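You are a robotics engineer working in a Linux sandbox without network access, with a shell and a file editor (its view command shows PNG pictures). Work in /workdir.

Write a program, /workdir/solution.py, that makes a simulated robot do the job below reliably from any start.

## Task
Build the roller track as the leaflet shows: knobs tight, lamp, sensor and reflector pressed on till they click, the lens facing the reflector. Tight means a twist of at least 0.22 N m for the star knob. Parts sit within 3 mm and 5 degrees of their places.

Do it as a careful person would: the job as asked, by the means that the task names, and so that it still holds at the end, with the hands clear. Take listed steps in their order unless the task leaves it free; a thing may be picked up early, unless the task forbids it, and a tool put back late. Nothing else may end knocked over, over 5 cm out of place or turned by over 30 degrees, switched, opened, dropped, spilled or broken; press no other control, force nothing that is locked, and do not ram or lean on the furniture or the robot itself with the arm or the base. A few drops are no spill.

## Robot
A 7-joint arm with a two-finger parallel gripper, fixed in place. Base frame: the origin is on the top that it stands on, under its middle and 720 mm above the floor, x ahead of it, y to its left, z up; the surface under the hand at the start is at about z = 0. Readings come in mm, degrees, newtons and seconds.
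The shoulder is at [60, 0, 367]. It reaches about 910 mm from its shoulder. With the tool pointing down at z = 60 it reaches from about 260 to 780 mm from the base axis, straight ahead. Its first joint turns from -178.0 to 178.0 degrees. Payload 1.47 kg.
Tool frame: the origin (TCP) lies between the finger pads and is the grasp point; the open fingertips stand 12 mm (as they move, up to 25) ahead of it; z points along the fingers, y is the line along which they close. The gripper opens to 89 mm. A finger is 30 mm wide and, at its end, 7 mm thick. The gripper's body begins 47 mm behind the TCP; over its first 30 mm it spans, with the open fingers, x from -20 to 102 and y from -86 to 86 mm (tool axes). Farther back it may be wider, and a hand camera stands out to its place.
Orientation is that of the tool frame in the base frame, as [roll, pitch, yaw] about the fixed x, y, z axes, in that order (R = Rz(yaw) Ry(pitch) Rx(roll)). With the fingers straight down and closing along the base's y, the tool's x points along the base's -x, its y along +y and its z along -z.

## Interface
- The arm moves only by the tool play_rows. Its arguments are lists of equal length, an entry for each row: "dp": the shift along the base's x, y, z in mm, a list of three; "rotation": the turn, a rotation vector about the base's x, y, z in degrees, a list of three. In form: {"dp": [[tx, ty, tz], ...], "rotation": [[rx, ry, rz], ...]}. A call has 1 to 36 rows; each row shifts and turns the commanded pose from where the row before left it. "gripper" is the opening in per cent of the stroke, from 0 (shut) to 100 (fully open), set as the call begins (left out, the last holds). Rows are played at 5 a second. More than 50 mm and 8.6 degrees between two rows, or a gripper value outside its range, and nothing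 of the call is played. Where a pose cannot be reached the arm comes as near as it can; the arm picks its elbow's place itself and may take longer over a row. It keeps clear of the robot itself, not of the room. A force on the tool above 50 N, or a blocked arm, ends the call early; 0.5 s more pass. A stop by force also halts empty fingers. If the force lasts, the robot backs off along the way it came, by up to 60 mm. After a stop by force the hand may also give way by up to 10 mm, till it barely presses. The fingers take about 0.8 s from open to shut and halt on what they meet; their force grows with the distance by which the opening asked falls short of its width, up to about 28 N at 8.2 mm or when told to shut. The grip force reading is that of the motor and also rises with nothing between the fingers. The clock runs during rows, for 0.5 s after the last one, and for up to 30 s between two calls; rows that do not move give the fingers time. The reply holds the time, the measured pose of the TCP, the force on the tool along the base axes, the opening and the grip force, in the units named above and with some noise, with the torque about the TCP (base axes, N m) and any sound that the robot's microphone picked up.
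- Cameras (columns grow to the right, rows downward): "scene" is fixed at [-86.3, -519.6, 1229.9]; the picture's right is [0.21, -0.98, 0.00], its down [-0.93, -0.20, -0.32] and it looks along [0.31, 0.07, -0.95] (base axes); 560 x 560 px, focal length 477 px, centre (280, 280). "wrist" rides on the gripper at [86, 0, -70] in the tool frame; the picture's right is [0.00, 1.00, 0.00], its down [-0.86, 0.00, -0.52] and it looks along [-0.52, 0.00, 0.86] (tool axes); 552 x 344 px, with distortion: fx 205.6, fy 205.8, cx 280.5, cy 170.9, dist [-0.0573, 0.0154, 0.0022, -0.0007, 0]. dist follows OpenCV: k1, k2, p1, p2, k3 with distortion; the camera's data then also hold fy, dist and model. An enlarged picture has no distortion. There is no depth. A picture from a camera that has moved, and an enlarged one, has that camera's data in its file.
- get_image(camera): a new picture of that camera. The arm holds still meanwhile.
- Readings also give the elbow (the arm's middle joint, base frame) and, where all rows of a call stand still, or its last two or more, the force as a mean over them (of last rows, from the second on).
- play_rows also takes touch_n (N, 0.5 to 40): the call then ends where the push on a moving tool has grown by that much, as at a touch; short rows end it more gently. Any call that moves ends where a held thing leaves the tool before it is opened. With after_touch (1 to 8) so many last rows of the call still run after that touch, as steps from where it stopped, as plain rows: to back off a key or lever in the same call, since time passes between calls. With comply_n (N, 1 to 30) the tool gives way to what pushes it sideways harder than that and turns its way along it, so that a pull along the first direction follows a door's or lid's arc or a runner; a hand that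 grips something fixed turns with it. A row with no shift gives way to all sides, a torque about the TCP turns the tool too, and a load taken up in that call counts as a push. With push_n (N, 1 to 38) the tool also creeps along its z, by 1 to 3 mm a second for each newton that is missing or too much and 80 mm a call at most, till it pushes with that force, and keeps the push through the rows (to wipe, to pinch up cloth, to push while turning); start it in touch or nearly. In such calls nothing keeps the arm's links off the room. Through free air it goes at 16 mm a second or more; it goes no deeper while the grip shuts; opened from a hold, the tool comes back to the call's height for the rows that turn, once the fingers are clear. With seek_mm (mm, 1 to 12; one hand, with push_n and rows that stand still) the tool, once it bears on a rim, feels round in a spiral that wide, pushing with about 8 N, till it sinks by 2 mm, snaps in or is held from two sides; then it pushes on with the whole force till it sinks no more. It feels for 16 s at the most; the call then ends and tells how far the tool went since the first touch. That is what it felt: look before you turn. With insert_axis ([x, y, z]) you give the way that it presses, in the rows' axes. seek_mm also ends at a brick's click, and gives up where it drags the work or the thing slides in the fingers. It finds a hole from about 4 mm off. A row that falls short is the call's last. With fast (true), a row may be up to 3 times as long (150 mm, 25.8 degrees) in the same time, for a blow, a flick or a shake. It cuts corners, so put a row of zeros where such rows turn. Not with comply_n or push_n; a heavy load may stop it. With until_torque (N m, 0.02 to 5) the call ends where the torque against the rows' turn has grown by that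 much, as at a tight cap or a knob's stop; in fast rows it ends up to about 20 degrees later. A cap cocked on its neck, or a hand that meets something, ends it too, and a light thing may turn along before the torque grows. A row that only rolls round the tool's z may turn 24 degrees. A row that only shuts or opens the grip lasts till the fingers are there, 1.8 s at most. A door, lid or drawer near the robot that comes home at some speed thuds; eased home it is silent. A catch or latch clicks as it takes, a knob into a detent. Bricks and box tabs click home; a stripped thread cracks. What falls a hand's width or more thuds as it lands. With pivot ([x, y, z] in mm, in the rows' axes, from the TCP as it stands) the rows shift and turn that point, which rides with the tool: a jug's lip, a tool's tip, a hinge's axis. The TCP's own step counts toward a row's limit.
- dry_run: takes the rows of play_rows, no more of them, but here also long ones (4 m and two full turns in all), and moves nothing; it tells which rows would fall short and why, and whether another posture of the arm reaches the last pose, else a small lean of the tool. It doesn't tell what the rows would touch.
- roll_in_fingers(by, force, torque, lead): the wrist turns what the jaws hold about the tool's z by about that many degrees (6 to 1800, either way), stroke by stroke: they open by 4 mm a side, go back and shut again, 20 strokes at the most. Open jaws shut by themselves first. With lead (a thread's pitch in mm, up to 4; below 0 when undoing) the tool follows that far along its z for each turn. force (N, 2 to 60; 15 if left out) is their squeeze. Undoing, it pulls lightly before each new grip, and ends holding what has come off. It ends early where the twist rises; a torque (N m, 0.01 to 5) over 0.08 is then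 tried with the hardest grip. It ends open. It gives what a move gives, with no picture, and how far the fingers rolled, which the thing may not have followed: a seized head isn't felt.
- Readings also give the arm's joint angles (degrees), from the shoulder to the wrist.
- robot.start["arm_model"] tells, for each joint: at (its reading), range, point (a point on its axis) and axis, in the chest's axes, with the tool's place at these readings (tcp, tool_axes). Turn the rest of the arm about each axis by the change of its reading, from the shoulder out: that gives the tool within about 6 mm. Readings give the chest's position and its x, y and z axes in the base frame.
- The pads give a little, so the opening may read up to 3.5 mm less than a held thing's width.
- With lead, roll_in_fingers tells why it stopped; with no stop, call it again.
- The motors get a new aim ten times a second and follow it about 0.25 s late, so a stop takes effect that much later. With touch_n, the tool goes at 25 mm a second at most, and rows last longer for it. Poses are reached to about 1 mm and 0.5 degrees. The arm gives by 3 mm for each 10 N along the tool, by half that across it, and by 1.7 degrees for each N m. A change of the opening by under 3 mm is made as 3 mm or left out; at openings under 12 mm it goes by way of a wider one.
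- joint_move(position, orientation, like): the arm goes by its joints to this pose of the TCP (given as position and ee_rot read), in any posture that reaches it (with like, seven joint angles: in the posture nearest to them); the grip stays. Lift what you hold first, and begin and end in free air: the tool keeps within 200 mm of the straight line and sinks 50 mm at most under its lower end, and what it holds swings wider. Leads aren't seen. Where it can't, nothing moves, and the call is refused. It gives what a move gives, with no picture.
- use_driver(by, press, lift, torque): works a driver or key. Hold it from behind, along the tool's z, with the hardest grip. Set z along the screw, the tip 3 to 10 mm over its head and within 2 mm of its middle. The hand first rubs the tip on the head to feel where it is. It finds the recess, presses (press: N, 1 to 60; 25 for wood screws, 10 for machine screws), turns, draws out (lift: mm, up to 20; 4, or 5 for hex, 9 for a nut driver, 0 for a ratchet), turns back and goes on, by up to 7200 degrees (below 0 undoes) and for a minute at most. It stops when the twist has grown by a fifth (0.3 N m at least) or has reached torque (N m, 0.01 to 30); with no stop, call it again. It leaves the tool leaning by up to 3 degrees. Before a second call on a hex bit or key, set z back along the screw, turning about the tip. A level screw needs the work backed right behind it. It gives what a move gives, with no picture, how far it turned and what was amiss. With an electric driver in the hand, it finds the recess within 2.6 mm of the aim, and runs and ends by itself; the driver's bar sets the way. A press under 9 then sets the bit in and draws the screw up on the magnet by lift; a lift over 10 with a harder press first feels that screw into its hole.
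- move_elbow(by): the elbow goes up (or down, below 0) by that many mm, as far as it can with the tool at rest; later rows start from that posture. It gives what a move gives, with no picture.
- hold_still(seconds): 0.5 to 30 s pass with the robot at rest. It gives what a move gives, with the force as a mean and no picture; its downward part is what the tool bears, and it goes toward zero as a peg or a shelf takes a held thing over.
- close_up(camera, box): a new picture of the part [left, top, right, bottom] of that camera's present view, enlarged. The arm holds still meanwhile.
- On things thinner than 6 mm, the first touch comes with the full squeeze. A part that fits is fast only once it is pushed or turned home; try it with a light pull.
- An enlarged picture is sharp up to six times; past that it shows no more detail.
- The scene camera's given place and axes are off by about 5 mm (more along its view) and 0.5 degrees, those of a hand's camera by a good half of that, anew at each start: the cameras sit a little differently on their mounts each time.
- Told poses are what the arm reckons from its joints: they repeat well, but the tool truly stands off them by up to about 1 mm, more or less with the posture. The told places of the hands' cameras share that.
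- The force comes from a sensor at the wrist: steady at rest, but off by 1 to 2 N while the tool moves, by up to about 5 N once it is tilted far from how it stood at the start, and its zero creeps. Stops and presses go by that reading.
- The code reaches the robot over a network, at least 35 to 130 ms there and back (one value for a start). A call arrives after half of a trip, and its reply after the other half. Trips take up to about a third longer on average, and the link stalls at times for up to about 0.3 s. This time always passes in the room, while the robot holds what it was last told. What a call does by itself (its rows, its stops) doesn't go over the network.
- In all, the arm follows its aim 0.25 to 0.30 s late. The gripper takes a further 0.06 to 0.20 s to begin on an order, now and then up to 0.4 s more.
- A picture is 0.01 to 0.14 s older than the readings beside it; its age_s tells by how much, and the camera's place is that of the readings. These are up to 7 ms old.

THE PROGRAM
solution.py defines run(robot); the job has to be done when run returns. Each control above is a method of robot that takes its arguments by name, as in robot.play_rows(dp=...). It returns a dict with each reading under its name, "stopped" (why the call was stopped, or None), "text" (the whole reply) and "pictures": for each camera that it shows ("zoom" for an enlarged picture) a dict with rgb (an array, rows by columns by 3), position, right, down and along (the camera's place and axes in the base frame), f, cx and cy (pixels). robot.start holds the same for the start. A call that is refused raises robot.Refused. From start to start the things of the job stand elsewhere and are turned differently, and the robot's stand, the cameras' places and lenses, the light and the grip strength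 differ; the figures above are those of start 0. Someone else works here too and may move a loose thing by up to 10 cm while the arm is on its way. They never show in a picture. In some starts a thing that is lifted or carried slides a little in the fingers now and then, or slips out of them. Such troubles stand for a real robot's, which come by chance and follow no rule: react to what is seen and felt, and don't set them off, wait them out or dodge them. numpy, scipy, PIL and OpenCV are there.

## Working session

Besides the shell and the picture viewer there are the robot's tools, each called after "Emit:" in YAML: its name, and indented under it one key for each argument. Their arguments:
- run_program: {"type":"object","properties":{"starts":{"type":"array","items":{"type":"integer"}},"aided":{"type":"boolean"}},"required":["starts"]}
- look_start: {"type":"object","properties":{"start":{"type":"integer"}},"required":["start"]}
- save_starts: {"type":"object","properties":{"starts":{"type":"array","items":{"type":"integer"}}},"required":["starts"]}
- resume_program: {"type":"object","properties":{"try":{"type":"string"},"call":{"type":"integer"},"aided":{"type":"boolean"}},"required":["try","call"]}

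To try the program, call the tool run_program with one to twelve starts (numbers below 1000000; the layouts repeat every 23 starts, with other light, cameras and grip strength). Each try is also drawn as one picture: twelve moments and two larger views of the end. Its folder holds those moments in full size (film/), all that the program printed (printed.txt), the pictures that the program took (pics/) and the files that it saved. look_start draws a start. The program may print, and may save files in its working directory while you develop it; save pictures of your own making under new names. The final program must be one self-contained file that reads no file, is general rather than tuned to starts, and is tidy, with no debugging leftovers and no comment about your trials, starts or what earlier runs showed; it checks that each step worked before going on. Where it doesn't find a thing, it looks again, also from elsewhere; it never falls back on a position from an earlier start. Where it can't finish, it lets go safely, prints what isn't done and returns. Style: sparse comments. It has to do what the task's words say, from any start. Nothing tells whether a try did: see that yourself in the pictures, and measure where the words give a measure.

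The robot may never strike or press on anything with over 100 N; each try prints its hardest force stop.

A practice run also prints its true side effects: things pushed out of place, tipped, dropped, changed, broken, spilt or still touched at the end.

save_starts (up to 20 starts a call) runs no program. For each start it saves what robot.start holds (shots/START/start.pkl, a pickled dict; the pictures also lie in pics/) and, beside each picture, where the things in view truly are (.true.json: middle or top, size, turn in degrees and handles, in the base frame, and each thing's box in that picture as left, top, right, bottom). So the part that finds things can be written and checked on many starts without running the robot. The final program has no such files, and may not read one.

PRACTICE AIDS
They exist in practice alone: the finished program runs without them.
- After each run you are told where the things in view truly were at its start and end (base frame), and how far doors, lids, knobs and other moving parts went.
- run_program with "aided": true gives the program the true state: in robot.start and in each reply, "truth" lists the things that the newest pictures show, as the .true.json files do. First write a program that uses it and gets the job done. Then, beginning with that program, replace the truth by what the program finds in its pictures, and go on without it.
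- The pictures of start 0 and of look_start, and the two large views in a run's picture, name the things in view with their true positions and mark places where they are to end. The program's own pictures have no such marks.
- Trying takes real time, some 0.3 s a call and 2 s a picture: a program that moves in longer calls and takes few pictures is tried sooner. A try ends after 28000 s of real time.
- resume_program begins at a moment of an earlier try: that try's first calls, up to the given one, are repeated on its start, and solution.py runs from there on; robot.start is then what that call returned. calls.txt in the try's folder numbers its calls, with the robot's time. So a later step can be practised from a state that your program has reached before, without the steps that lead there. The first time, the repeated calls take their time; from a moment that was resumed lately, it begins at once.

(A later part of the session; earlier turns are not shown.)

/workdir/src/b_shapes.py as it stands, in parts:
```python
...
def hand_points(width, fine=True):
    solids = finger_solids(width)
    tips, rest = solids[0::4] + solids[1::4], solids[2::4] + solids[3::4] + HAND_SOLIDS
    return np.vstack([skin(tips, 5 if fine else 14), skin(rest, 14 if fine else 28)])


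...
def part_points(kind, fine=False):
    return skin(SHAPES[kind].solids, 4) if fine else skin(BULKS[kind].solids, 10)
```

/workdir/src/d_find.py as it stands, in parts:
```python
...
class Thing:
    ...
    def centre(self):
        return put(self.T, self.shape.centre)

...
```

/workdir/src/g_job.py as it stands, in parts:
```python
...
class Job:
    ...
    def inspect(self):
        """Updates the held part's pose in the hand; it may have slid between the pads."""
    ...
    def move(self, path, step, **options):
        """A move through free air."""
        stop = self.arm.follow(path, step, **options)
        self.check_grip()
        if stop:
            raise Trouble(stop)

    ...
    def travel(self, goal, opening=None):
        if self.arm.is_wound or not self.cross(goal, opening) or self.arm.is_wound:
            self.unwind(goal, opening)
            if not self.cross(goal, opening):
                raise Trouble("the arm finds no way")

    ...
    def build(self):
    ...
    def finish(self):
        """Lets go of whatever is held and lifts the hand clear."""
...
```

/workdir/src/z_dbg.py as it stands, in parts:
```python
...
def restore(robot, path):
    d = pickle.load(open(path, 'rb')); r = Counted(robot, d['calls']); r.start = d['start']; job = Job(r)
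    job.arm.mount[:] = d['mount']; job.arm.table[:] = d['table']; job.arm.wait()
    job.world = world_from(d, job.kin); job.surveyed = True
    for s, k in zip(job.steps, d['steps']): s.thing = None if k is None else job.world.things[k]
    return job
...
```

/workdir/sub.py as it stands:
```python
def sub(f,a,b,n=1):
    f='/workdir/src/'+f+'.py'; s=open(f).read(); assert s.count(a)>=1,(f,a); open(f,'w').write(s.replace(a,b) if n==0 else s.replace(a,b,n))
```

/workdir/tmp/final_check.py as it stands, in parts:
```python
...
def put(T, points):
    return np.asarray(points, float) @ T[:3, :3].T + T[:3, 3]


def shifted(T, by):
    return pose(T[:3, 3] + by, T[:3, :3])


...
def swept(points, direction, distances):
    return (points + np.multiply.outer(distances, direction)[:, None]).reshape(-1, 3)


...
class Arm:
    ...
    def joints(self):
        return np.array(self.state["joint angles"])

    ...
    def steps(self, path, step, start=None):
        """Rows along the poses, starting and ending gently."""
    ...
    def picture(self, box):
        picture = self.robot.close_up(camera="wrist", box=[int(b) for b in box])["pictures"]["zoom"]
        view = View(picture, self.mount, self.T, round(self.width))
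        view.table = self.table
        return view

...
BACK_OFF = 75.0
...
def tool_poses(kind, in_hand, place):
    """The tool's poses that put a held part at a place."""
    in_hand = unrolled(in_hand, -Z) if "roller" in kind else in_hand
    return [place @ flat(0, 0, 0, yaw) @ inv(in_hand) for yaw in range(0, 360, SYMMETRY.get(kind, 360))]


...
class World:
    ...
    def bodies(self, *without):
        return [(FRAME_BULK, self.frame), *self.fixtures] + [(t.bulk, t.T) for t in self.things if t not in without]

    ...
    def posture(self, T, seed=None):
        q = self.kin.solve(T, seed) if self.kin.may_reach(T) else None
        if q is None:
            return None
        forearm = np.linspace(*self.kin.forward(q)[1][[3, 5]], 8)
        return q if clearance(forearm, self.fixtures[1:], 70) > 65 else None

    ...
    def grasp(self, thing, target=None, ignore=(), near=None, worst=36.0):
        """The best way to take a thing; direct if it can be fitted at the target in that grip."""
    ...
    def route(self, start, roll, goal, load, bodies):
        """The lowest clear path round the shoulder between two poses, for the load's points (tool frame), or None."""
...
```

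```bash
cd /workdir && for r in 027_start38 027_start39 028_start48 029_start57 032_start80; do echo "== $r"; n=$(grep -n -E "grasp (steel|brake) roller .*hold \[ ?-?7[25]" runs/$r/log.txt | tail -1 | cut -d: -f1); sed -n "$n,+45p" runs/$r/log.txt | grep -v "# picture" | sed -E 's/ q\[[^]]*\]//' | cut -c1-175 | head -24; done
```

```text
== 027_start38
  grasp brake roller cost 21.8 hold [75.  0.  0.] open 17 direct False z [-0.1   0.26 -0.96] rest 0
    . 394.0 play_ [5.8 -12.0 -3.7] {'gripper': 19.1} p[288.5 -95.1 103.4] r[164.3 -2.4 -167.9] F[0.4 -0.4 0.4] T[0.04 0.03 0.01] w17.3/0.0  
    . 395.9 play_ [-3.4 8.1 -28.6] {'touch_n': 6} p[284.9 -86.8 75.4] r[163.8 -2.4 -167.8] F[0.1 -0.4 0.3] T[0.05 0.0 0.0] w17.3/0.2  
    . 398.5 play_ [-4.1 11.6 -43.8] {'touch_n': 6} p[280.6 -75.0 31.1] r[163.8 -2.4 -167.8] F[0.3 -0.3 0.5] T[0.02 0.02 0.01] w17.3/0.1  
    . 399.7 play_ [0.0 0.0 0.0] {'gripper': 0.0} p[280.7 -75.0 31.2] r[163.8 -2.3 -167.8] F[0.11 -0.32 0.41] T[0.08 -0.08 0.03] w7.6/28.0  
    . 403.7 play_ [12.7 12.7 75.0] {'touch_n': 12} p[293.2 -61.7 106.3] r[163.9 -2.0 -167.8] F[0.2 -0.5 -2.0] T[0.1 -0.09 0.0] w7.6/27.7  
    . 404.8 hold_  {'seconds': 0.5} p[293.5 -61.9 106.4] r[163.9 -1.9 -167.8] F[0.23 -0.42 -1.85] T[0.07 -0.12 0.0] w7.6/27.7  
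  hand#48 H1 0.0 0.6 -5.4 -25.4 0.87
  park brake roller at [533. 181.  15.] up [0. 0. 1.] z [ 0.3 -0.3 -0.9]
    . 425.0 play_ [182.5 300.0 -29.3] {} p[475.7 237.8 76.9] r[179.8 -25.3 -44.9] F[-0.4 -0.7 -1.7] T[0.2 0.05 0.05] w7.6/28.3  
    . 428.0 play_ [-86.4 38.5 303.1] {} p[389.8 275.5 380.2] r[180.0 -0.3 -34.7] F[-0.1 -0.5 -1.8] T[0.14 0.08 0.01] w7.6/27.6  
  unwind [-78.  18. 124. 118. -16.  73.  88.]
    . 429.6 joint  {} p[382.5 277.6 313.7] r[170.9 1.4 -34.1] F[-0.1 -0.2 -1.5] T[0.12 0.06 0.01] w7.6/28.0  
    . 431.0 joint  {} p[383.8 271.6 296.3] r[167.7 -1.1 -34.3] F[0.0 -0.6 -1.7] T[0.16 0.07 0.0] w7.6/28.2  
    . 432.4 joint  {} p[389.0 272.4 328.0] r[171.4 -3.1 -34.6] F[-0.4 -0.3 -1.6] T[0.15 0.03 0.03] w7.6/27.5  
    . 433.8 joint  {} p[389.5 276.3 379.9] r[-180.0 0.1 -34.8] F[-0.1 -0.5 -1.6] T[0.14 0.07 0.01] w7.6/28.0  
    . 436.8 play_ [86.5 -38.2 -302.8] {} p[476.0 238.2 76.6] r[-179.9 -25.3 -45.1] F[-0.5 -0.3 -1.8] T[0.14 0.03 0.06] w7.6/28.0  
    . 437.8 hold_  {'seconds': 0.5} p[476.2 238.1 77.3] r[180.0 -25.5 -45.0] F[-0.56 -0.4 -1.64] T[0.17 0.04 0.06] w7.6/28.2  
  hand#49 H0 1.4 -0.3 -2.4 -18.9 0.90
    . 439.6 play_ [-2.3 2.0 -5.4] {} p[473.9 240.0 71.9] r[-180.0 -44.2 -45.1] F[-0.8 -0.6 -1.9] T[0.17 0.02 0.13] w7.6/28.0  
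    . 442.5 play_ [0.0 0.1 -66.0] {'touch_n': 4} p[473.7 239.9 28.3] r[179.9 -44.3 -45.0] F[-1.5 -0.6 0.5] T[0.18 0.05 0.14] w7.6/28.6 stopped in row 9: the force on the tool 
    . 443.7 play_ [0.0 0.0 0.0] {'gripper': 31.5} p[473.7 239.9 28.3] r[-180.0 -44.3 -45.0] F[-1.0 -0.58 0.37] T[0.08 -0.09 0.14] w27.9/0.0  
    . 445.5 play_ [-29.6 29.6 42.9] {} p[444.0 270.0 70.9] r[-180.0 -44.3 -45.0] F[-0.8 -0.6 0.1] T[0.07 -0.07 0.12] w27.9/0.1  
    . 448.5 play_ [87.3 -114.0 84.1] {'gripper': 100.0} p[531.6 155.9 154.8] r[180.0 -0.1 -93.8] F[-0.1 -0.4 0.1] T[0.05 -0.01 0.01] w88.7/0.1  
== 027_start39
  grasp steel roller cost 18.0 hold [75.  0.  0.] open 17 direct False z [-0.01 -0.28 -0.96] rest 0
    . 350.2 play_ [-0.3 -0.0 0.7] {'gripper': 19.1} p[174.6 247.8 102.8] r[-164.2 0.1 176.3] F[-0.1 0.1 -0.2] T[-0.01 -0.02 0.0] w17.6/0.1  
    . 352.2 play_ [-0.5 -7.9 -29.5] {'touch_n': 6} p[174.7 240.5 72.8] r[-163.7 0.4 176.3] F[-0.3 0.1 0.0] T[-0.01 -0.03 0.0] w17.6/0.0  
    . 354.7 play_ [-1.2 -13.0 -42.8] {'touch_n': 6} p[173.4 227.3 30.3] r[-164.1 0.1 176.3] F[-0.2 0.1 0.0] T[-0.03 -0.03 0.0] w17.6/0.0  
    . 356.0 play_ [0.0 0.0 0.0] {'gripper': 0.0} p[172.7 226.8 30.1] r[-164.1 0.1 176.3] F[-0.12 -0.03 0.0] T[-0.01 -0.02 0.03] w7.6/28.3  
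    . 359.7 play_ [0.0 4.0 75.0] {'touch_n': 12} p[172.8 231.3 105.0] r[-164.1 0.1 176.2] F[-0.3 1.0 -1.8] T[0.1 0.04 0.11] w8.4/28.0  
    . 360.8 hold_  {'seconds': 0.5} p[172.8 231.4 104.8] r[-164.1 0.1 176.2] F[-0.35 0.99 -1.53] T[0.07 0.05 0.09] w8.4/27.7  
  hand#43 H0 -0.3 0.6 0.5 0.6 0.46
  park steel roller at [ 73. 410.  15.] up [0. 0. 1.] z [-0.   -0.01 -1.  ]
    . 372.4 play_ [-99.7 253.7 -23.5] {} p[73.1 484.9 81.8] r[179.9 0.4 90.2] F[-0.3 0.4 -0.1] T[-0.01 -0.04 -0.02] w7.6/27.9  
    . 373.5 hold_  {'seconds': 0.5} p[73.1 484.8 81.7] r[179.9 0.4 90.3] F[-0.28 0.21 -0.31] T[-0.03 -0.05 -0.02] w7.6/28.5  
  hand#44 H0 -2.4 0.5 -0.1 0.7 0.64
    . 374.6 play_ [-0.0 3.0 -0.6] {} p[73.2 487.8 80.5] r[179.9 1.6 89.8] F[-0.4 -0.2 -1.3] T[0.05 -0.02 -0.04] w7.6/28.4  
    . 377.7 play_ [-0.1 -0.0 -65.4] {'touch_n': 4} p[73.4 488.1 30.1] r[179.9 1.6 89.8] F[-0.4 -0.3 0.9] T[-0.03 -0.05 0.01] w7.6/27.9 stopped in row 10: the force on the tool
    . 378.9 play_ [0.0 0.0 0.0] {'gripper': 31.5} p[73.4 488.1 30.0] r[179.9 1.6 89.8] F[-0.4 -0.2 0.04] T[0.02 -0.06 0.0] w28.1/0.1  
    . 380.8 play_ [-0.1 1.7 60.0] {} p[72.8 489.2 89.5] r[179.9 1.6 89.8] F[-0.7 -0.1 -0.3] T[0.02 -0.1 -0.02] w28.1/0.1  
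  grasp steel roller cost 0.0 hold [0. 0. 0.] open 52 direct True z [-0.   -0.11 -0.99] rest 0
    . 386.7 play_ [0.3 -70.2 13.7] {'gripper': 58.4} p[73.8 418.5 103.3] r[-179.7 5.9 90.2] F[-0.3 -0.3 -0.1] T[0.02 -0.05 -0.01] w52.1/0.1  
    . 387.7 move_  {'by': 200} p[73.7 419.2 103.3] r[-179.8 6.1 90.2] F[-0.5 0.0 -0.1] T[-0.01 -0.08 0.0] w52.1/0.1  {'out of reach approached as far as the arm can': 'row 1'}
    . 388.8 hold_  {'seconds': 0.5} p[73.6 419.2 103.3] r[-179.8 6.0 90.2] F[-0.37 -0.07 -0.15] T[0.01 -0.04 0.0] w52.1/0.0  
  sight steel roller [ 73.9 410.1  14.8] moved [ 0.5 -0.8 -0.2  0.  -0.1 -0.1] score 0.74
  grasp steel roller cost -0.0 hold [0. 0. 0.] open 52 direct True z [-0.   -0.1  -0.99] rest 0
    . 392.3 play_ [0.3 0.1 -0.3] {'gripper': 58.4} p[73.6 419.2 103.3] r[-179.8 6.0 90.2] F[-0.4 0.0 -0.3] T[-0.01 -0.07 0.0] w52.1/0.1  
    . 394.3 play_ [0.3 -3.0 -30.2] {'touch_n': 6} p[73.9 416.6 73.1] r[179.8 5.8 89.6] F[-0.4 0.1 0.1] T[-0.01 -0.06 0.0] w52.1/0.1  
== 028_start48
  grasp steel roller cost 18.5 hold [-75.   0.   0.] open 17 direct False z [-0. -0. -1.] rest 0
    . 470.5 play_ [0.6 -0.1 0.2] {'gripper': 19.1} p[347.5 -74.1 108.4] r[-179.7 -0.1 2.7] F[-0.2 -0.6 0.4] T[0.09 -0.04 0.0] w16.3/0.0  
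    . 472.5 play_ [-0.8 0.6 -29.8] {'touch_n': 6} p[346.0 -73.5 78.9] r[179.9 -0.1 3.3] F[-0.2 -0.7 0.5] T[0.1 -0.03 0.01] w16.3/0.0  
    . 475.1 play_ [0.6 -0.0 -45.3] {'touch_n': 6} p[346.9 -72.6 33.8] r[179.9 -0.1 3.3] F[0.1 -0.5 0.3] T[0.07 0.01 0.0] w16.3/0.1  
    . 476.3 play_ [0.0 0.0 0.0] {'gripper': 0.0} p[346.9 -73.5 33.8] r[179.8 0.2 3.3] F[0.19 -0.52 0.78] T[0.08 0.04 -0.03] w8.0/28.4  
    . 480.0 play_ [2.8 2.8 75.0] {'touch_n': 12} p[349.5 -70.0 108.7] r[-179.9 0.4 3.2] F[0.1 -0.6 -1.1] T[0.09 -0.07 0.0] w7.6/27.3  
    . 481.1 hold_  {'seconds': 0.5} p[349.5 -69.9 108.6] r[180.0 0.5 3.2] F[0.2 -0.42 -0.74] T[0.05 -0.05 -0.01] w7.6/27.6  
  hand#54 H64 -3.1 0.5 -7.0 39.5 0.52
  park steel roller at [543. 140.  15.] up [0. 0. 1.] z [ 0.   -0.63 -0.77]
    . 496.9 play_ [193.2 295.1 -36.5] {} p[543.3 225.3 88.7] r[179.9 39.4 89.9] F[-0.3 0.0 0.2] T[0.02 -0.05 0.03] w0.0/23.1 stopped in row 20: the held thing left the tool; t
TROUBLE the steel roller slipped out
    . 499.7 play_ [-0.0 31.7 38.6] {'touch_n': 12} p[543.3 257.1 127.4] r[180.0 39.3 90.0] F[-0.3 -0.5 -0.6] T[0.0 -0.02 0.01] w0.0/22.8  
    . 501.9 play_ [0.0 -31.8 192.6] {'gripper': 100.0} p[543.0 225.7 320.3] r[179.7 0.1 104.9] F[-0.3 -0.5 0.1] T[0.07 -0.06 0.0] w88.9/0.0  
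    . 503.0 hold_  {'seconds': 0.5} p[543.3 225.4 320.2] r[179.7 0.2 104.8] F[-0.12 -0.62 0.25] T[0.1 -0.02 -0.01] w88.9/0.0  
    . 508.2 play_ [0.0 -0.1 -0.2] {'gripper': 100.0} p[543.4 225.5 320.1] r[-179.8 -0.1 -54.8] F[-0.4 -0.7 0.2] T[0.1 -0.07 0.0] w88.9/0.0  
    . 509.3 hold_  {'seconds': 0.5} p[543.5 225.5 320.1] r[-179.8 -0.1 -54.7] F[-0.24 -0.66 0.28] T[0.1 -0.05 0.0] w88.9/0.1  
   lump steel roller [541. 199.  13.] up [0.04 0.   1.  ] fill 0.83 score 0.56 others [(0.55, 0)]
   lump steel roller [625. 403.  47.] up [-0.7   0.    0.72] fill 0.55 score 0.36 others [(0.35, 0), (0.28, 0), (0.21, 0)]
   lump steel roller [521. 415.  35.] up [-0.51  0.    0.86] fill 0.51 score 0.30 others [(0.21, 0), (0.14, 0), (0.11, 0)]
   lump steel roller [605. 411.   5.] up [ 0.09 -0.    1.  ] fill 0.49 score 0.20 others [(0.19, 0), (0.18, 0), (0.02, 0)]
    . 515.0 play_ [-3.3 -51.3 -167.0] {'gripper': 100.0} p[540.0 174.1 153.0] r[179.8 0.0 -92.8] F[-0.2 -0.7 0.3] T[0.09 -0.04 0.0] w88.9/0.1  
    . 516.1 hold_  {'seconds': 0.5} p[539.9 174.3 153.3] r[179.8 0.0 -92.7] F[-0.18 -0.75 0.44] T[0.13 -0.02 0.0] w88.9/0.0  
    . 520.2 play_ [-16.6 17.4 0.7] {'gripper': 100.0} p[523.0 192.0 153.5] r[-179.7 -17.9 22.6] F[-0.8 -1.3 0.4] T[0.17 -0.1 0.03] w88.9/0.0  
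    . 521.3 hold_  {'seconds': 0.5} p[523.4 191.5 153.6] r[-179.7 -17.9 22.5] F[-0.21 -0.98 0.18] T[0.12 -0.05 0.03] w88.9/0.0  
== 029_start57
  grasp brake roller cost 16.8 hold [72.5  0.   0. ] open 40 direct False z [-0.02  0.14 -0.99] rest 0
    . 448.3 play_ [5.2 1.7 -1.4] {'gripper': 44.9} p[417.5 -73.9 109.9] r[171.9 0.4 -169.0] F[0.2 0.1 0.1] T[-0.01 0.02 0.02] w40.5/0.0  
    . 450.2 play_ [-0.5 3.4 -29.2] {'touch_n': 6} p[417.2 -71.1 81.2] r[171.8 0.4 -169.0] F[0.2 0.4 0.1] T[-0.04 0.03 0.03] w40.5/0.0  
    . 452.8 play_ [-1.1 6.8 -45.1] {'touch_n': 6} p[415.6 -64.2 35.5] r[172.3 0.4 -169.5] F[0.2 0.0 0.3] T[0.01 0.0 0.02] w40.5/0.0  
    . 454.0 play_ [0.0 0.0 0.0] {'gripper': 0.0} p[415.7 -64.1 35.5] r[172.3 0.4 -169.4] F[0.38 0.01 0.28] T[-0.02 0.03 0.04] w7.7/27.8  
    . 457.7 play_ [0.0 4.0 75.0] {'touch_n': 12} p[416.5 -60.3 110.6] r[172.3 0.6 -169.5] F[0.4 0.2 -1.8] T[0.0 -0.09 0.02] w7.7/27.8  
    . 458.7 hold_  {'seconds': 0.5} p[416.2 -60.1 110.2] r[172.3 0.6 -169.4] F[0.33 0.16 -1.83] T[0.02 -0.1 0.01] w7.7/28.3  
  hand#56 H0 -1.9 0.2 -3.5 -18.0 0.72
  park brake roller at [554. 270.  15.] up [0. 0. 1.] z [ 0.    0.31 -0.95]
    . 475.2 play_ [91.5 114.2 299.8] {} p[507.5 54.4 410.5] r[-168.6 5.8 -32.0] F[0.0 0.4 -1.8] T[0.01 0.09 -0.01] w7.7/28.1  
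    . 481.2 play_ [46.1 140.9 -329.9] {} p[554.3 194.6 80.9] r[179.8 -18.1 89.9] F[0.5 0.4 -1.4] T[-0.21 0.04 0.03] w7.7/28.1  
    . 482.3 hold_  {'seconds': 0.5} p[553.9 194.7 80.9] r[179.9 -18.1 89.9] F[0.48 0.51 -1.48] T[-0.22 0.06 0.03] w7.7/27.5  
  hand#57 H0 2.8 0.8 -2.5 -6.3 0.91
    . 483.3 play_ [-0.1 -2.9 -4.6] {} p[553.2 191.9 76.0] r[-179.9 -24.4 89.9] F[0.5 0.0 -1.3] T[-0.19 0.04 0.04] w7.7/27.1  
    . 486.2 play_ [0.6 -0.1 -65.7] {'touch_n': 4} p[554.5 191.9 28.8] r[-179.9 -24.3 89.9] F[0.0 0.1 1.2] T[-0.31 0.04 0.04] w7.7/28.1 stopped in row 9: the force on the tool 
    . 487.4 play_ [0.0 0.0 0.0] {'gripper': 31.5} p[554.5 192.1 28.9] r[-179.9 -24.4 89.9] F[0.32 0.17 1.26] T[-0.1 0.03 0.04] w28.1/0.1  
    . 489.2 play_ [0.1 -24.8 54.6] {} p[554.8 167.3 83.7] r[-179.9 -24.3 89.9] F[0.6 0.5 0.5] T[-0.08 0.04 0.03] w28.1/0.1  
  grasp brake roller cost 0.2 hold [0. 0. 0.] open 52 direct True z [ 0.  0. -1.] rest 0
    . 495.5 play_ [-1.0 103.0 20.0] {'gripper': 58.4} p[553.5 269.4 103.7] r[-180.0 -0.1 89.9] F[0.1 0.1 -0.2] T[0.01 0.01 0.03] w52.0/0.0  
    . 496.6 hold_  {'seconds': 0.5} p[553.4 269.6 103.7] r[-179.9 -0.1 90.0] F[0.16 0.24 -0.2] T[-0.01 0.0 0.03] w52.0/0.0  
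  sight brake roller [557.6 269.2  13.3] moved [ 1.3  3.8 -1.7 -0.   1.  -0. ] score 0.83
  grasp brake roller cost 0.1 hold [0. 0. 0.] open 52 direct True z [ 0.    0.02 -1.  ] rest 0
    . 499.7 play_ [4.2 -2.1 -1.8] {'gripper': 58.4} p[558.3 268.3 101.4] r[179.8 -1.0 90.1] F[0.2 0.1 0.0] T[0.01 0.02 0.03] w52.0/0.0  
    . 501.6 play_ [-0.7 -0.2 -29.5] {'touch_n': 6} p[557.5 267.3 71.8] r[179.8 -1.0 90.0] F[0.4 0.1 0.1] T[0.0 0.05 0.04] w52.0/0.0  
== 032_start80
  grasp brake roller cost 16.7 hold [72.5  0.   0. ] open 40 direct False z [-0.01  0.14 -0.99] rest 0
    . 364.7 play_ [4.6 0.3 0.1] {'gripper': 44.9} p[416.5 -75.1 110.9] r[172.1 0.8 -169.5] F[-0.1 0.7 0.1] T[-0.12 0.02 0.01] w39.6/0.1  
    . 366.8 play_ [-0.7 4.1 -29.8] {'touch_n': 6} p[415.5 -71.7 81.7] r[172.1 0.7 -169.5] F[0.3 0.4 0.1] T[-0.07 0.06 0.02] w39.6/0.0  
    . 369.4 play_ [-0.2 7.0 -45.1] {'touch_n': 6} p[415.5 -64.3 36.1] r[172.1 0.7 -169.0] F[0.3 0.5 0.3] T[-0.07 0.06 0.03] w39.6/0.1  
    . 370.7 play_ [0.0 0.0 0.0] {'gripper': 0.0} p[415.3 -64.6 36.0] r[172.1 0.7 -169.0] F[0.27 0.32 0.19] T[-0.08 0.05 0.03] w7.6/28.3  
    . 374.5 play_ [0.0 4.0 75.0] {'touch_n': 12} p[416.0 -60.5 111.1] r[172.1 0.9 -169.0] F[0.2 0.4 -1.7] T[-0.04 -0.1 0.01] w7.6/28.5  
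    . 375.7 hold_  {'seconds': 0.5} p[416.0 -60.6 111.0] r[172.1 0.9 -169.0] F[0.2 0.39 -1.66] T[-0.05 -0.09 0.02] w7.6/27.9  
  hand#48 H0 0.8 -0.1 -2.7 -2.0 0.96
  park brake roller at [  13. -550.   15.] up [0. 0. 1.] z [ 0.03 -0.03 -1.  ]
    . 388.1 play_ [-455.4 -437.1 -30.0] {} p[-39.7 -497.9 81.5] r[179.6 -1.9 -45.2] F[0.3 0.5 -1.5] T[0.02 0.16 0.01] w7.6/27.3  
    . 389.3 hold_  {'seconds': 0.5} p[-39.5 -497.5 81.5] r[179.7 -1.8 -45.2] F[0.37 0.53 -1.67] T[0.01 0.16 0.02] w7.6/28.2  
  hand#49 H0 -0.2 0.4 -0.6 -1.0 0.97
    . 390.4 play_ [0.0 -0.2 -1.1] {} p[-39.4 -497.5 79.5] r[-179.8 -3.1 -45.1] F[0.1 0.6 -1.7] T[0.01 0.13 0.02] w7.6/27.2  
    . 393.6 play_ [-0.1 -0.2 -65.1] {'touch_n': 4} p[-40.0 -497.8 29.4] r[-180.0 -3.3 -44.6] F[0.9 0.7 -0.8] T[-0.03 0.14 0.03] w7.6/27.8 stopped in row 10: the force on the t
    . 394.9 play_ [0.0 0.0 0.0] {'gripper': 31.5} p[-40.1 -497.8 29.3] r[-180.0 -3.3 -44.7] F[0.37 0.64 0.11] T[-0.1 0.05 0.02] w28.0/0.1  
    . 396.8 play_ [-2.5 2.4 59.9] {} p[-42.0 -495.7 89.8] r[-180.0 -3.3 -44.7] F[0.2 0.6 0.3] T[-0.09 0.04 0.0] w28.0/0.0  
  grasp brake roller cost -0.0 hold [0. 0. 0.] open 52 direct True z [ 0. -0. -1.] rest 0
    . 402.6 play_ [54.8 -54.2 13.9] {'gripper': 58.4} p[11.3 -549.1 102.9] r[180.0 0.2 -45.4] F[-0.2 0.4 0.2] T[-0.07 0.01 0.02] w52.0/0.1  
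    . 403.7 hold_  {'seconds': 0.5} p[12.5 -549.5 102.9] r[-179.9 0.1 -45.3] F[0.28 0.57 0.24] T[-0.09 0.05 0.02] w52.0/0.1  
  sight brake roller [  12.6 -550.7   14.2] moved [-0.4  0.6 -0.8  0.  -0.9  0.1] score 0.94
  grasp brake roller cost 0.0 hold [0. 0. 0.] open 52 direct True z [-0.01  0.01 -1.  ] rest 0
    . 406.3 play_ [1.0 -2.0 -0.1] {'gripper': 58.4} p[13.7 -551.5 103.0] r[179.8 0.7 -44.8] F[0.4 0.5 0.2] T[-0.07 0.08 0.02] w52.0/0.0  
    . 408.4 play_ [-0.5 0.3 -30.2] {'touch_n': 6} p[13.3 -551.1 73.4] r[179.8 0.7 -44.8] F[0.3 0.5 0.2] T[-0.08 0.07 0.02] w52.0/0.0  
    . 411.0 play_ [-0.5 0.3 -45.6] {'touch_n': 6} p[13.0 -550.5 27.3] r[-179.9 1.2 -44.8] F[0.4 0.6 0.3] T[-0.08 0.06 0.03] w52.0/0.0  
```

```bash
cd /workdir && grep -n -E "LEAFLET_BULK|^WALL|^STAND|^TRAY_BULK|^ROLLER|def roller|def swept|def turn|def flat|def resting|def unrolled" -A2 src/a_geo.py src/b_shapes.py src/d_find.py | cut -c1-200 | head -70; cat exp7.py; cat build.py
```

```text
src/a_geo.py:18:def turn(axis, degrees):
src/a_geo.py-19-    x, y, z = axis
src/a_geo.py-20-    c, s = np.cos(np.radians(degrees)), np.sin(np.radians(degrees))
--
src/a_geo.py:35:def flat(x, y, z=0.0, yaw=0.0):
src/a_geo.py-36-    return pose((x, y, z), turn(Z, yaw))
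src/a_geo.py-37-
--
src/a_geo.py:63:def unrolled(T, up):
src/a_geo.py-64-    """A pose rolled about its x axis till its z axis points up as far as it can."""
src/a_geo.py-65-    x = T[:3, 0]
--
src/a_geo.py:220:def swept(points, direction, distances):
src/a_geo.py-221-    return (points + np.multiply.outer(distances, direction)[:, None]).reshape(-1, 3)
--
src/b_shapes.py:35:def roller_shape(tone):
src/b_shapes.py-36-    caps = [lathe([(12, end * 54.9), (12, end * 55.6)], "cap", axis=0) for end in (1, -1) if tone == "steel"]
src/b_shapes.py-37-    return Shape([lathe([(13.3, -54.9), (15, -53.3), (15, 53.3), (13.3, 54.9)], tone, axis=0, sides=32, creases=False),
--
src/b_shapes.py:60:ROLLER_BULK = Shape([post(15, -55, 55, axis=0), post(4, -67, 67, axis=0)])
src/b_shapes.py-61-SHAPES = {
src/b_shapes.py-62-    "steel roller": roller_shape("steel"),
--
src/b_shapes.py:87:LEAFLET_BULK = Shape([Solid([(x, y, z) for x in (-215, 215) for y, z in ((-4, 0), (131, 268), (140, 268), (197, 0))])])
src/b_shapes.py:88:WALL = Shape([box((-1100, 1100), (195, 250), (0, 1200))])
src/b_shapes.py-89-TRAY = Shape([box((-134, 134), (-95, 95), (0, 6), "wood")])
src/b_shapes.py:90:TRAY_BULK = Shape(TRAY.solids + [box((x - 7, x + 7), (y - 19, y + 19), (6, 13))
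src/b_shapes.py-91-                                 for x in (-120, -36, 36, 120) for y in (-62, 0, 62)])
src/b_shapes.py:92:STAND = Shape([box((-140, 140), (-128, 224), (68, 100)), post(118, 0, 68, (0, 40, 0)), post(62, 100, 440, (60, 0, 0)),
src/b_shapes.py-93-               post(40, 100, 1200, (-105, 165, 0))])
src/b_shapes.py-94-STROKE = 89
--
src/d_find.py:105:def resting(kind, down=-Z):
src/d_find.py-106-    """The pose in which a part lies at the origin with one of its directions down."""
src/d_find.py-107-    axis = np.cross(down, -Z)
--
src/d_find.py:328:            found.append((LEAFLET_BULK, T))
src/d_find.py-329-    found += [(WALL, T) for _, T in found[:1]]
src/d_find.py-330-    for contrast, T in chart.peaks("wood", 6, *blob(262, 184), range(0, 180, 5), 1, inland, 0.08):
K, BITE, REST = 6, 1.0, (0, -11, 8)
def run(robot):
    import traceback
    HOLDS["guide rail"][-3:] = [Hold((x, 0, 22 / K), unit((0, K, -1)), 44 * np.hypot(1, 1 / K), [BITE], 5 + abs(x) / 12, style="scrape") for x in (0, 30, -30)]
    KINDS["guide rail"].rests[3] = (unit(REST), 1.5)
    job = restore(robot, '/workdir/runs/024_start30/state07.pkl'); JOB.append(job)
    w, arm = job.world, job.arm
    def tell(what):
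        arm.picture([150, 100, 400, 300])
        ts = [t for t in arm.robot.truth if 'rail' in t['name'] and norm(np.array(t['centre']) - arm.T[:3, 3]) < 110]
        print(what, arm.T[:3, 3].round(1), round(arm.width, 1), arm.force.round(1), [{k: v for k, v in t.items() if k not in ('name', 'box', 'size', 'handles')} for t in ts])
    MODES = iter(['slant', 'flat', 'fast'])
    def release(spare=12):
        mode = next(MODES); print(mode, 'z', arm.T[:3, 2].round(2), 'up', (arm.T @ job.in_hand)[2, :3].round(2))
        tell('touched')
        job.held.T, job.held = arm.T @ job.in_hand, None
        arm.grip(job.grasp.hold.width + spare); tell('opened')
        back = -arm.T[:3, 2] if mode == 'slant' else unit(-arm.T[:3, 2] * [1, 1, 0])
        if mode == 'fast':
            arm.rows([Z * 1.5]); arm.rows([back * 45, STILL], fast=True); tell('fast')
        else:
            for d in (4, 4, 6, 8, 10):
                arm.rows([back * d]); tell(f'back {d}')
        arm.follow([shifted(arm.T, -40 * arm.T[:3, 2])], 18)
    job.release = release
    try:
        thing = w.loose("guide rail")[0]; target = w.frame @ job.steps[7].place
        for k in range(3):
            try:
                job.pick(thing, target); tell('picked'); job.park()
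            except Trouble as t:
                log('TROUBLE', t)
                if job.is_lost(): job.held = None
                arm.follow([shifted(arm.T, 60 * Z)], 15)
            job.examine(thing)
            print(k, thing.centre.round(), thing.T[2, :3].round(2))
            if thing.rest[1] < 1.2: break
    except Exception:
        log(traceback.format_exc()); print('FAILED')
    job.finish()
import sys,glob
files=[f for f in sorted(glob.glob('/workdir/src/*.py'))]+sys.argv[1:]
open('/workdir/solution.py','w').write('\n\n'.join(open(f).read() for f in files))
```

```bash
cd /workdir && cp -r src src_bak9 && python3 - <<'E'
from sub import sub
sub('f_plan', '''    Its style is "flat", "round", "rough" (the part may turn as the fingers shut) or "scrape" (they slide on the table)."""

    def __init__(self, centre, line, width, bites, cost=0.0, max_tilt=-1, style="flat"):
        self.centre, self.line, self.width = np.array(centre, float), line, width
        self.bites, self.cost, self.max_tilt, self.style = bites, cost, max_tilt, style
        self.least = 8 if style == "rough" else 0.6 * width
        self.floor = -2 if style == "scrape" else 1.9
''', '''    Its style is "flat", "round", "rough" (the part may turn as the fingers shut) or "scrape" (they slide on the table).
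    A part that is held by its very end may hang down, by as much as its droop."""

    def __init__(self, centre, line, width, bites, cost=0.0, max_tilt=-1, style="flat", droop=0):
        self.centre, self.line, self.width = np.array(centre, float), line, width
        self.bites, self.cost, self.max_tilt, self.style, self.droop = bites, cost, max_tilt, style, droop
        self.least = 8 if style == "rough" else 0.6 * width
        self.floor = -2 if style == "scrape" else 1.9

    def arc(self, place):
        """The shifts from a place through which a drooping part is laid down there, over its free end."""
        lever = self.droop * place[:3, 0] * np.sign(self.centre[0])
        angles = np.radians(range(90, 29, -15)) if self.droop else []
        return [1.15 * (np.cos(a) - 1) * lever + 0.95 * np.sin(a) * self.droop * Z for a in angles]
''')
sub('f_plan', '''abs(x) / 10, style="round") for x in (72.5, -72.5, 75, -75)]''', '''abs(x) / 10, style="round", droop=130) for x in (72.5, -72.5, 75, -75)]''')
sub('f_plan', '''            q = self.posture(T)
            if q is None or any(self.posture(shifted(T, BACK_OFF * away), q) is None for away in (Z, -T[:3, 2])):
                continue
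            hand = put(T, hand_points(round(grasp.hold.width) + 20, False))
            points = np.vstack([swept(hand, Z, [0, 30, BACK_OFF]), swept(hand, -T[:3, 2], [30, BACK_OFF])])
''', '''            q, arc = self.posture(T), grasp.hold.arc(place)
            if q is None or any(self.posture(shifted(T, away), q) is None for away in (BACK_OFF * Z, -BACK_OFF * T[:3, 2], *arc)):
                continue
            hand = put(T, hand_points(round(grasp.hold.width) + 20, False))
            points = np.vstack([swept(hand, Z, [0, 30, BACK_OFF]), swept(hand, -T[:3, 2], [30, BACK_OFF])]
                               + [np.vstack([hand, put(place, part_points(thing.kind))]) + shift for shift in arc])
''')
sub('f_plan', '''    def route(self, start, roll, goal, load, bodies):''', '''    def route(self, start, roll, goal, load, bodies, lowest=0):''')
sub('f_plan', '''        for berth, (height, radius, bulge) in itertools.product((45, 14), ways):''', '''        for berth, (height, radius, bulge) in itertools.product((45, 14), [way for way in ways if way[0] >= lowest]):''')
sub('g_job', '''        if self.grasp.hold.style == "rough":
            return
        view =''', '''        if self.grasp.hold.style == "rough" or self.grasp.hold.droop:
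            return
        view =''')
sub('g_job', '''        arm = self.arm
        load = hand_points(round(max(arm.width, opening or 0)), False)
        if self.held:
            load = np.vstack([load, put(self.in_hand, part_points(self.held.kind))])
        path = self.world.route(arm.T, arm.joints[6], goal, load, self.world.bodies(self.held))
''', '''        arm, droop = self.arm, self.grasp.hold.droop if self.held else 0
        load = hand_points(round(max(arm.width, opening or 0)), False)
        if self.held:
            load = np.vstack([load, swept(put(self.in_hand, part_points(self.held.kind)), Z, range(0, droop + 1, 65))])
        path = self.world.route(arm.T, arm.joints[6], goal, load, self.world.bodies(self.held), 2 * droop)
''')
sub('g_job', '''            self.travel(shifted(T, 50 * Z))
            self.inspect()
            T = tool_poses(thing.kind, self.in_hand, place)[0]
            self.move([shifted(T, 50 * Z)], 10)
''', '''            way = [*self.grasp.hold.arc(place), 50 * Z]
            self.travel(shifted(T, way[0]))
            self.inspect()
            T = tool_poses(thing.kind, self.in_hand, place)[0]
            self.move([shifted(T, shift) for shift in way], 10)
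''')
E
grep -n "^STEP [456]" runs/027_start38/log.txt runs/032_start80/log.txt runs/029_start57/log.txt runs/028_start48/log.txt runs/027_start39/log.txt; ls runs/027_start38/*.pkl | head -20; cat exp6.py | head -30; grep -n "rests" src/*.py | cut -c1-220; sed -n '/^KINDS/,/^}/p' src/d_find.py src/b_shapes.py | cut -c1-220
```

```text
runs/027_start38/log.txt:200:STEP 4 steel roller calls 140 t 297.8
runs/027_start38/log.txt:228:STEP 5 brake roller calls 160 t 341.9
runs/027_start38/log.txt:313:STEP 6 guide rail calls 226 t 502.6
runs/032_start80/log.txt:194:STEP 4 steel roller calls 135 t 270.3
runs/032_start80/log.txt:222:STEP 5 brake roller calls 155 t 311.8
runs/032_start80/log.txt:285:STEP 6 guide rail calls 201 t 432.3
runs/029_start57/log.txt:193:STEP 4 steel roller calls 134 t 284.7
runs/029_start57/log.txt:260:STEP 5 brake roller calls 181 t 391.6
runs/029_start57/log.txt:326:STEP 6 guide rail calls 230 t 530.0
runs/028_start48/log.txt:262:STEP 4 steel roller calls 179 t 406.9
runs/028_start48/log.txt:349:STEP 5 brake roller calls 241 t 570.8
runs/028_start48/log.txt:376:STEP 6 guide rail calls 260 t 609.4
runs/027_start39/log.txt:195:STEP 4 steel roller calls 135 t 288.8
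runs/027_start39/log.txt:301:STEP 5 brake roller calls 212 t 479.9
runs/027_start39/log.txt:334:STEP 6 guide rail calls 236 t 527.6
runs/027_start38/shots.pkl
runs/027_start38/state00.pkl
runs/027_start38/state01.pkl
runs/027_start38/state02.pkl
runs/027_start38/state03.pkl
runs/027_start38/state04.pkl
runs/027_start38/state05.pkl
runs/027_start38/state06.pkl
runs/027_start38/state07.pkl
runs/027_start38/state08.pkl
runs/027_start38/state09.pkl
runs/027_start38/state10.pkl
runs/027_start38/state11.pkl
runs/027_start38/state12.pkl
runs/027_start38/state13.pkl
runs/027_start38/state14.pkl
runs/027_start38/state15.pkl
runs/027_start38/state16.pkl
def run(robot):
    arm = Arm(Counted(robot))
    def where(kind, near):
        r = arm.robot.get_image(camera='scene')
        ts = [t for t in r['truth'] + arm.robot.close_up(camera='wrist', box=[100, 0, 450, 340])['truth'] if kind in t['name']]
        print(kind, [ (t.get('centre'), t.get('yaw'), t.get('tilt')) for t in ts if norm(np.array(t['centre'][:2]) - near) < 130])
    first = robot.get_image(camera='scene')['truth']
    layout0 = any('rail' in t['name'] and abs(t['centre'][1] + 752) < 3 for t in first)
    if layout0: kind, p, yaw, shift = 'rail', np.array([368, -370, 3.]), 180, np.array([35, 0, 0.])
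    else: kind, p, yaw, shift = 'roller', np.array([345, -83, 30.]), 90, np.array([60, 0, 0.])
    arm.follow([shifted(arm.T, Z * (400 - arm.T[2, 3]))], opening=0)
    T = flat(*p[:2], p[2] + tip_depth(0), yaw) @ pose(R=DOWN)
    arm.reposture(shifted(T, 250 * Z))
    arm.follow([shifted(T, 20 * Z)], 25, touch_n=8)
    where(kind, p[:2])
    for force, share in ((3, 0.5), (8, 0.5)):
        arm.follow([shifted(arm.T, -28 * Z)], 4, touch_n=3); print('touch', arm.T[:3, 3], T[2, 3], arm.force)
        arm.push(force, 4); print('push', arm.T[:3, 3], arm.force)
        arm.rows([shift * share / 8] * 8, push_n=force, insert_axis=[0, 0, -1]); print('drag', arm.T[:3, 3], arm.force)
        arm.follow([shifted(arm.T, 20 * Z)], 8)
        where(kind, p[:2])
    arm.follow([shifted(arm.T, 150 * Z)], 20)
src/d_find.py:82:    the turns to try on a find and the score of a clear sight. Its rests tell which of its directions
src/d_find.py:85:    def __init__(self, count, tones, height, size, turns, clear, rests=()):
src/d_find.py:87:        self.rests = [(-Z, 0), *rests]
src/d_find.py:142:        return min(KINDS[self.kind].rests, key=lambda rest: self.T[2, :3] @ rest[0])
src/d_find.py:226:    starts = np.array([turn(Z, yaw) @ resting(kind, down)[:3, :3] for down, _ in spec.rests for yaw in range(0, 360, 15)])
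src/f_plan.py:205:                rests = [rest for rest in KINDS[thing.kind].rests if reach and angle(R[:, 2] @ axes, rest[0]) < reach]
src/f_plan.py:206:                rest = min(rests + [(-axes[2], level + 0.01)], key=lambda rest: rest[1])
src/g_job.py:4:    """A part's place on the frame, the height over it at which the part begins to go on, and at which it then rests."""
KINDS = {
    "guide rail": Kind(2, "yellow", 6, (284, 40), (0, 180), 0.8,
                       [(unit((0, -6, -5)), 0.5), (-Y, 1), (unit((0, -7, 6)), 1.5), (unit((0, 3, 7)), 2)]),
    "end stop": Kind(1, "red", 25, (96, 22), (0,), 0.7, [(X, 1), (-X, 1), (Y, 2), (-Y, 2)]),
    "steel roller": Kind(5, "steel", 19, (108, 24), (0,), 0.35),
    "brake roller": Kind(1, "black", 19, (106, 26), (0,), 0.45),
    "signal lamp": Kind(1, "orange", 32, (24, 24), (0,), 0.6, SIDES),
    "light sensor": Kind(1, "green", 28, (20, 20), range(0, 360, 45), 0.55, SIDES + [(Z, 2)]),
    "reflector": Kind(1, "white red", 22, (20, 20), range(0, 360, 45), 0.5,
                      [(X, 1), (-X, 1), (unit((0, 4, 1)), 1), (unit((0, -4, 1)), 1), (Z, 2)]),
    "star knob": Kind(4, "black", 28, (26, 26), (0, 30), 0.55, SIDES + [(Z, 2)]),
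}
```

```bash
cd /workdir && cat > exp8.py <<'E'
def run(robot):
    import traceback
    job = restore(robot, '/workdir/runs/027_start38/state05.pkl'); JOB.append(job)
    job.steps = job.steps[:6]; job.review = lambda: None
    globals()['checkpoint'] = lambda *a: None
    _rows = job.arm.rows
    def rows(*a, **o):
        r = _rows(*a, **o)
        if job.held and job.grasp.hold.droop:
            job.arm.picture([100, 0, 460, 344])
            log('   TRUTH', [{k: v for k, v in t.items() if k not in ('box', 'size', 'handles')} for t in job.arm.robot.truth if 'brake' in t['name']])
        return r
    job.arm.rows = rows
    try: job.build()
    except Exception: log(traceback.format_exc()); print('FAILED')
    job.finish()
E
python3 build.py exp8.py
```

```text
(no output)
```

Emit:
resume_program:
  try: "027_start38"
  call: 160
  aided: true

```text
start 38: the program ran to its end; ended at 471 s after 52 calls; force stops 0; side effects: none; picture: runs/036_start38/film.png
truly, at the start (base frame, mm): steel roller middle [545.0, 209.0, 15.0], turned 67.0 degrees; steel roller middle [245.0, -29.0, 21.0], turned -90.0 degrees; steel roller middle [270.0, -216.0, 15.0], turned -19.0 degrees; steel roller middle [401.0, 33.0, 21.0], turned -90.0 degrees; brake roller middle [206.0, -86.0, 15.0], turned 102.0 degrees; guide rail middle [438.0, -222.0, 11.0], turned -90.0 degrees; guide rail middle [456.0, -576.0, 11.0], turned -89.0 degrees; end stop middle [85.0, -265.0, 23.0], turned 84.0 degrees; star knob middle [321.0, -531.0, 18.0], turned -174.0 degrees; star knob middle [533.0, -527.0, 18.0], turned 77.0 degrees; star knob middle [334.0, -613.0, 18.0], turned -96.0 degrees; star knob middle [55.0, -551.0, 18.0], turned -90.0 degrees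; light sensor middle [323.0, -744.0, 25.0], turned -118.0 degrees; reflector middle [101.0, -608.0, 27.0], turned 75.0 degrees; signal lamp middle [149.0, -728.0, 26.0], turned 54.0 degrees
truly, at the end (base frame, mm): steel roller middle [283.0, -367.0, 44.0], turned -90.0 degrees; steel roller middle [284.0, -263.0, 44.0], turned 90.0 degrees; steel roller middle [284.0, -315.0, 44.0], turned -90.0 degrees; steel roller middle [283.0, -160.0, 44.0], turned 90.0 degrees; steel roller middle [284.0, -211.0, 44.0], turned -90.0 degrees; brake roller middle [283.0, -420.0, 44.0], turned -90.0 degrees; guide rail middle [438.0, -222.0, 11.0], turned -90.0 degrees; guide rail middle [456.0, -576.0, 11.0], turned -89.0 degrees; end stop middle [85.0, -265.0, 23.0], turned 84.0 degrees; star knob middle [321.0, -531.0, 18.0], turned -174.0 degrees; star knob middle [533.0, -527.0, 18.0], turned 77.0 degrees; star knob middle [334.0, -613.0, 18.0], turned -96.0 degrees; star knob middle [55.0, -551.0, 18.0], turned -90.0 degrees; light sensor middle [323.0, -744.0, 25.0], turned -118.0 degrees; reflector middle [101.0, -608.0, 27.0], turned 75.0 degrees; signal lamp middle [149.0, -728.0, 26.0], turned 54.0 degrees
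```

```bash
cd /workdir && grep -v "# picture" runs/036_start38/log.txt | sed -E 's/ q\[[^]]*\]//' | cut -c1-200 | sed -n 12,75p
```

```text
  grasp brake roller cost 20.4 hold [75.  0.  0.] open 17 direct False z [-0.03  0.14 -0.99] rest 0
    . 383.8 play_ [57.9 39.2 -43.9] {'gripper': 19.1} p[281.2 -82.6 107.8] r[172.1 0.0 -168.4] F[0.3 -0.3 0.2] T[0.04 0.04 0.01] w17.3/0.1  
    . 384.7 move_  {'by': 200} p[281.4 -82.7 108.0] r[172.1 0.0 -168.3] F[0.0 -0.5 0.1] T[0.08 -0.01 0.0] w17.3/0.1  {'out of reach approached as far as the arm can': 'row 1'}
    . 385.8 hold_  {'seconds': 0.5} p[281.4 -82.7 108.0] r[172.1 0.0 -168.3] F[-0.03 -0.34 0.19] T[0.05 -0.04 0.0] w17.3/0.0  
  sight brake roller [206.  -86.1  15.5] moved [ 0.  -0.7  0.5 -0.   1.4  0.3] score 0.92
  grasp brake roller cost 21.8 hold [75.  0.  0.] open 17 direct False z [-0.08  0.26 -0.96] rest 0
    . 392.6 play_ [5.7 -12.5 -4.3] {'gripper': 19.1} p[287.8 -94.9 102.7] r[163.9 -1.8 -168.1] F[0.1 -0.3 0.0] T[0.04 0.0 0.0] w17.3/0.0  
    . 394.5 play_ [-3.2 7.6 -27.8] {'touch_n': 6} p[284.4 -87.9 75.7] r[164.1 -1.2 -168.0] F[0.0 -0.4 0.3] T[0.06 -0.01 0.0] w17.3/0.0  
    . 397.0 play_ [-3.5 12.5 -44.1] {'touch_n': 6} p[281.3 -75.7 31.0] r[164.0 -1.6 -168.0] F[0.4 -0.4 -0.2] T[0.08 0.04 0.01] w17.3/0.0  
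    . 398.2 play_ [0.0 0.0 0.0] {'gripper': 0.0} p[281.4 -75.7 31.0] r[164.0 -1.6 -168.0] F[0.29 -0.24 0.43] T[0.09 0.02 -0.06] w7.6/28.0  
    . 402.4 play_ [12.7 12.7 75.0] {'touch_n': 12} p[294.2 -62.3 106.1] r[164.0 -1.8 -167.9] F[0.2 -0.4 -1.8] T[0.06 -0.11 0.0] w7.6/27.7  
   TRUTH [{'name': 'brake roller', 'centre': [227.0, -63.0, 57.0], 'yaw': 93.0, 'tilt': 31, 'foot_top_z': [9.0, 105.0]}]
    . 403.5 hold_  {'seconds': 0.5} p[294.3 -62.3 106.5] r[163.9 -1.8 -168.0] F[0.1 -0.39 -1.81] T[0.08 -0.12 -0.01] w7.6/28.3  
  park brake roller at [  33. -459.   15.] up [0. 0. 1.] z [ 0.  0. -1.]
    . 422.3 play_ [-189.2 -377.5 50.8] {} p[102.9 -441.1 159.7] r[179.6 0.0 14.9] F[-3.4 -1.1 3.5] T[0.08 -0.02 0.02] w7.6/28.0  
   TRUTH [{'name': 'brake roller', 'centre': [160.0, -426.0, 100.0], 'yaw': -87.0, 'tilt': 45, 'foot_top_z': [40.0, 159.0]}]
    . 423.2 move_  {'by': 200} p[103.0 -441.0 159.7] r[179.6 0.0 14.9] F[-3.5 -0.7 3.4] T[0.01 -0.09 0.02] w7.6/27.7  {'out of reach approached as far as the arm can': 'row 1'}
    . 424.3 hold_  {'seconds': 0.5} p[103.2 -440.9 159.6] r[179.6 0.0 14.9] F[-3.12 -1.04 3.32] T[0.05 -0.06 0.01] w7.6/27.9  
    . 428.9 play_ [-142.5 -37.6 -75.8] {} p[-37.5 -477.3 81.5] r[-179.7 0.0 15.1] F[0.0 -0.2 0.1] T[0.08 -0.05 0.03] w7.6/28.0  
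   TRUTH [{'name': 'brake roller', 'centre': [29.0, -460.0, 37.0], 'yaw': -82.0, 'tilt': 30, 'foot_top_z': [-9.0, 83.0]}]
    . 432.0 play_ [-1.8 -1.2 -63.7] {'touch_n': 4} p[-38.1 -478.0 32.3] r[-179.7 0.0 15.1] F[0.6 -0.2 1.1] T[0.07 0.03 0.02] w7.6/27.8 stopped in row 9: the force on the tool changed by as much as was
   TRUTH [{'name': 'brake roller', 'centre': [35.0, -458.0, 15.0], 'yaw': -75.0, 'tilt': 15, 'foot_top_z': [-4.0, 33.0]}]
    . 433.3 play_ [0.0 0.0 0.0] {'gripper': 31.5} p[-38.1 -478.0 32.3] r[-179.7 0.0 15.1] F[0.19 -0.45 0.49] T[0.06 0.0 0.01] w27.9/0.0  
    . 435.1 play_ [0.1 -0.3 60.0] {} p[-38.3 -477.9 92.2] r[-179.7 0.0 15.1] F[0.0 -0.5 0.0] T[0.08 0.0 0.01] w27.9/0.0  
  grasp brake roller cost 0.3 hold [0. 0. 0.] open 52 direct True z [ 0.  0. -1.] rest 0
    . 440.9 play_ [71.3 18.8 11.5] {'gripper': 58.4} p[33.0 -459.9 103.8] r[179.9 -0.2 15.0] F[0.1 -0.2 0.3] T[0.04 0.0 0.01] w52.1/0.1  
    . 441.9 hold_  {'seconds': 0.5} p[32.9 -459.9 103.8] r[179.9 -0.2 14.9] F[-0.02 -0.38 0.23] T[0.05 -0.03 0.0] w52.1/0.1  
  sight brake roller [  34.  -456.6   13.9] moved [-1.5 -2.2 -1.1 -0.  -0.7  0.3] score 0.93
  grasp brake roller cost 0.4 hold [0. 0. 0.] open 52 direct True z [-0.01 -0.   -1.  ] rest 0
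    . 445.0 play_ [2.0 3.6 -1.3] {'gripper': 58.4} p[35.0 -456.5 102.3] r[-179.9 0.7 15.7] F[-0.2 -0.3 0.3] T[0.06 -0.03 0.01] w52.1/0.1  
    . 446.9 play_ [-0.4 0.1 -29.8] {'touch_n': 6} p[34.3 -456.6 72.8] r[-179.9 0.7 15.2] F[-0.1 -0.6 0.3] T[0.11 -0.02 0.01] w52.1/0.0  
    . 449.4 play_ [-0.2 0.1 -45.2] {'touch_n': 6} p[35.0 -456.6 27.2] r[179.7 0.5 15.1] F[0.1 -0.4 0.1] T[0.08 0.01 0.01] w52.1/0.0  
    . 450.6 play_ [0.0 0.0 0.0] {'gripper': 0.0} p[34.7 -455.8 27.5] r[179.6 0.5 15.1] F[0.07 -0.26 0.57] T[0.08 -0.01 -0.04] w29.3/27.8  
    . 454.3 play_ [0.0 0.0 75.0] {'touch_n': 12} p[35.2 -455.9 102.5] r[179.6 0.5 15.1] F[0.0 -0.4 -1.5] T[0.08 0.0 0.01] w29.3/28.0  
    . 455.3 hold_  {'seconds': 0.5} p[35.1 -455.9 102.2] r[179.6 0.5 15.1] F[-0.17 -0.33 -1.54] T[0.06 -0.01 0.0] w29.3/27.7  
  hand#9 H0 -0.6 -0.8 -0.4 0.3 0.95
    . 458.8 play_ [248.5 36.6 0.0] {} p[282.8 -419.3 102.3] r[-179.8 0.3 0.0] F[-0.3 -0.6 -1.5] T[0.09 -0.05 0.01] w29.3/28.1  
    . 459.8 hold_  {'seconds': 0.5} p[283.1 -419.0 102.5] r[-179.8 0.3 0.0] F[-0.09 -0.31 -1.64] T[0.05 -0.03 0.01] w29.3/27.4  
  hand#10 H0 0.1 -0.1 -0.0 -0.1 0.99
    . 460.8 play_ [0.3 -0.3 -8.3] {} p[283.3 -419.4 93.8] r[-179.8 0.3 0.0] F[-0.1 -0.6 -1.7] T[0.1 -0.02 0.01] w29.3/28.2  
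    . 464.6 play_ [0.1 0.1 -41.6] {'touch_n': 4} p[283.2 -419.7 57.1] r[179.9 0.1 0.0] F[-0.6 -0.3 -1.3] T[0.07 -0.05 0.0] w29.3/28.4 stopped in row 16: the force on the tool changed by as much as was
  touch [-0.20382233 -0.39850267 -0.1003104 ]
    . 465.8 play_ [0.0 0.0 0.0] {'gripper': 47.2} p[283.3 -419.8 57.1] r[179.9 0.1 0.0] F[-0.07 -0.38 0.08] T[0.08 -0.01 0.01] w41.6/0.1  
    . 467.6 play_ [0.1 0.1 60.0] {} p[282.8 -420.0 117.0] r[179.9 0.1 0.0] F[-0.2 -0.4 0.4] T[0.06 -0.03 0.0] w41.6/0.0  
    . 468.6 hold_  {'seconds': 0.5} p[283.1 -420.1 116.8] r[179.9 0.1 0.0] F[-0.06 -0.36 0.37] T[0.09 -0.02 0.01] w41.6/0.0  
  confirm brake roller off [ 0.1 -0.2  0.   0.   0.   0.1] quality 0.89 tones 0.99
    . 470.9 play_ [0.0 0.0 103.2] {} p[282.9 -419.9 220.7] r[179.8 0.1 0.0] F[-0.1 0.0 0.3] T[0.01 -0.02 0.0] w41.6/0.0  
```

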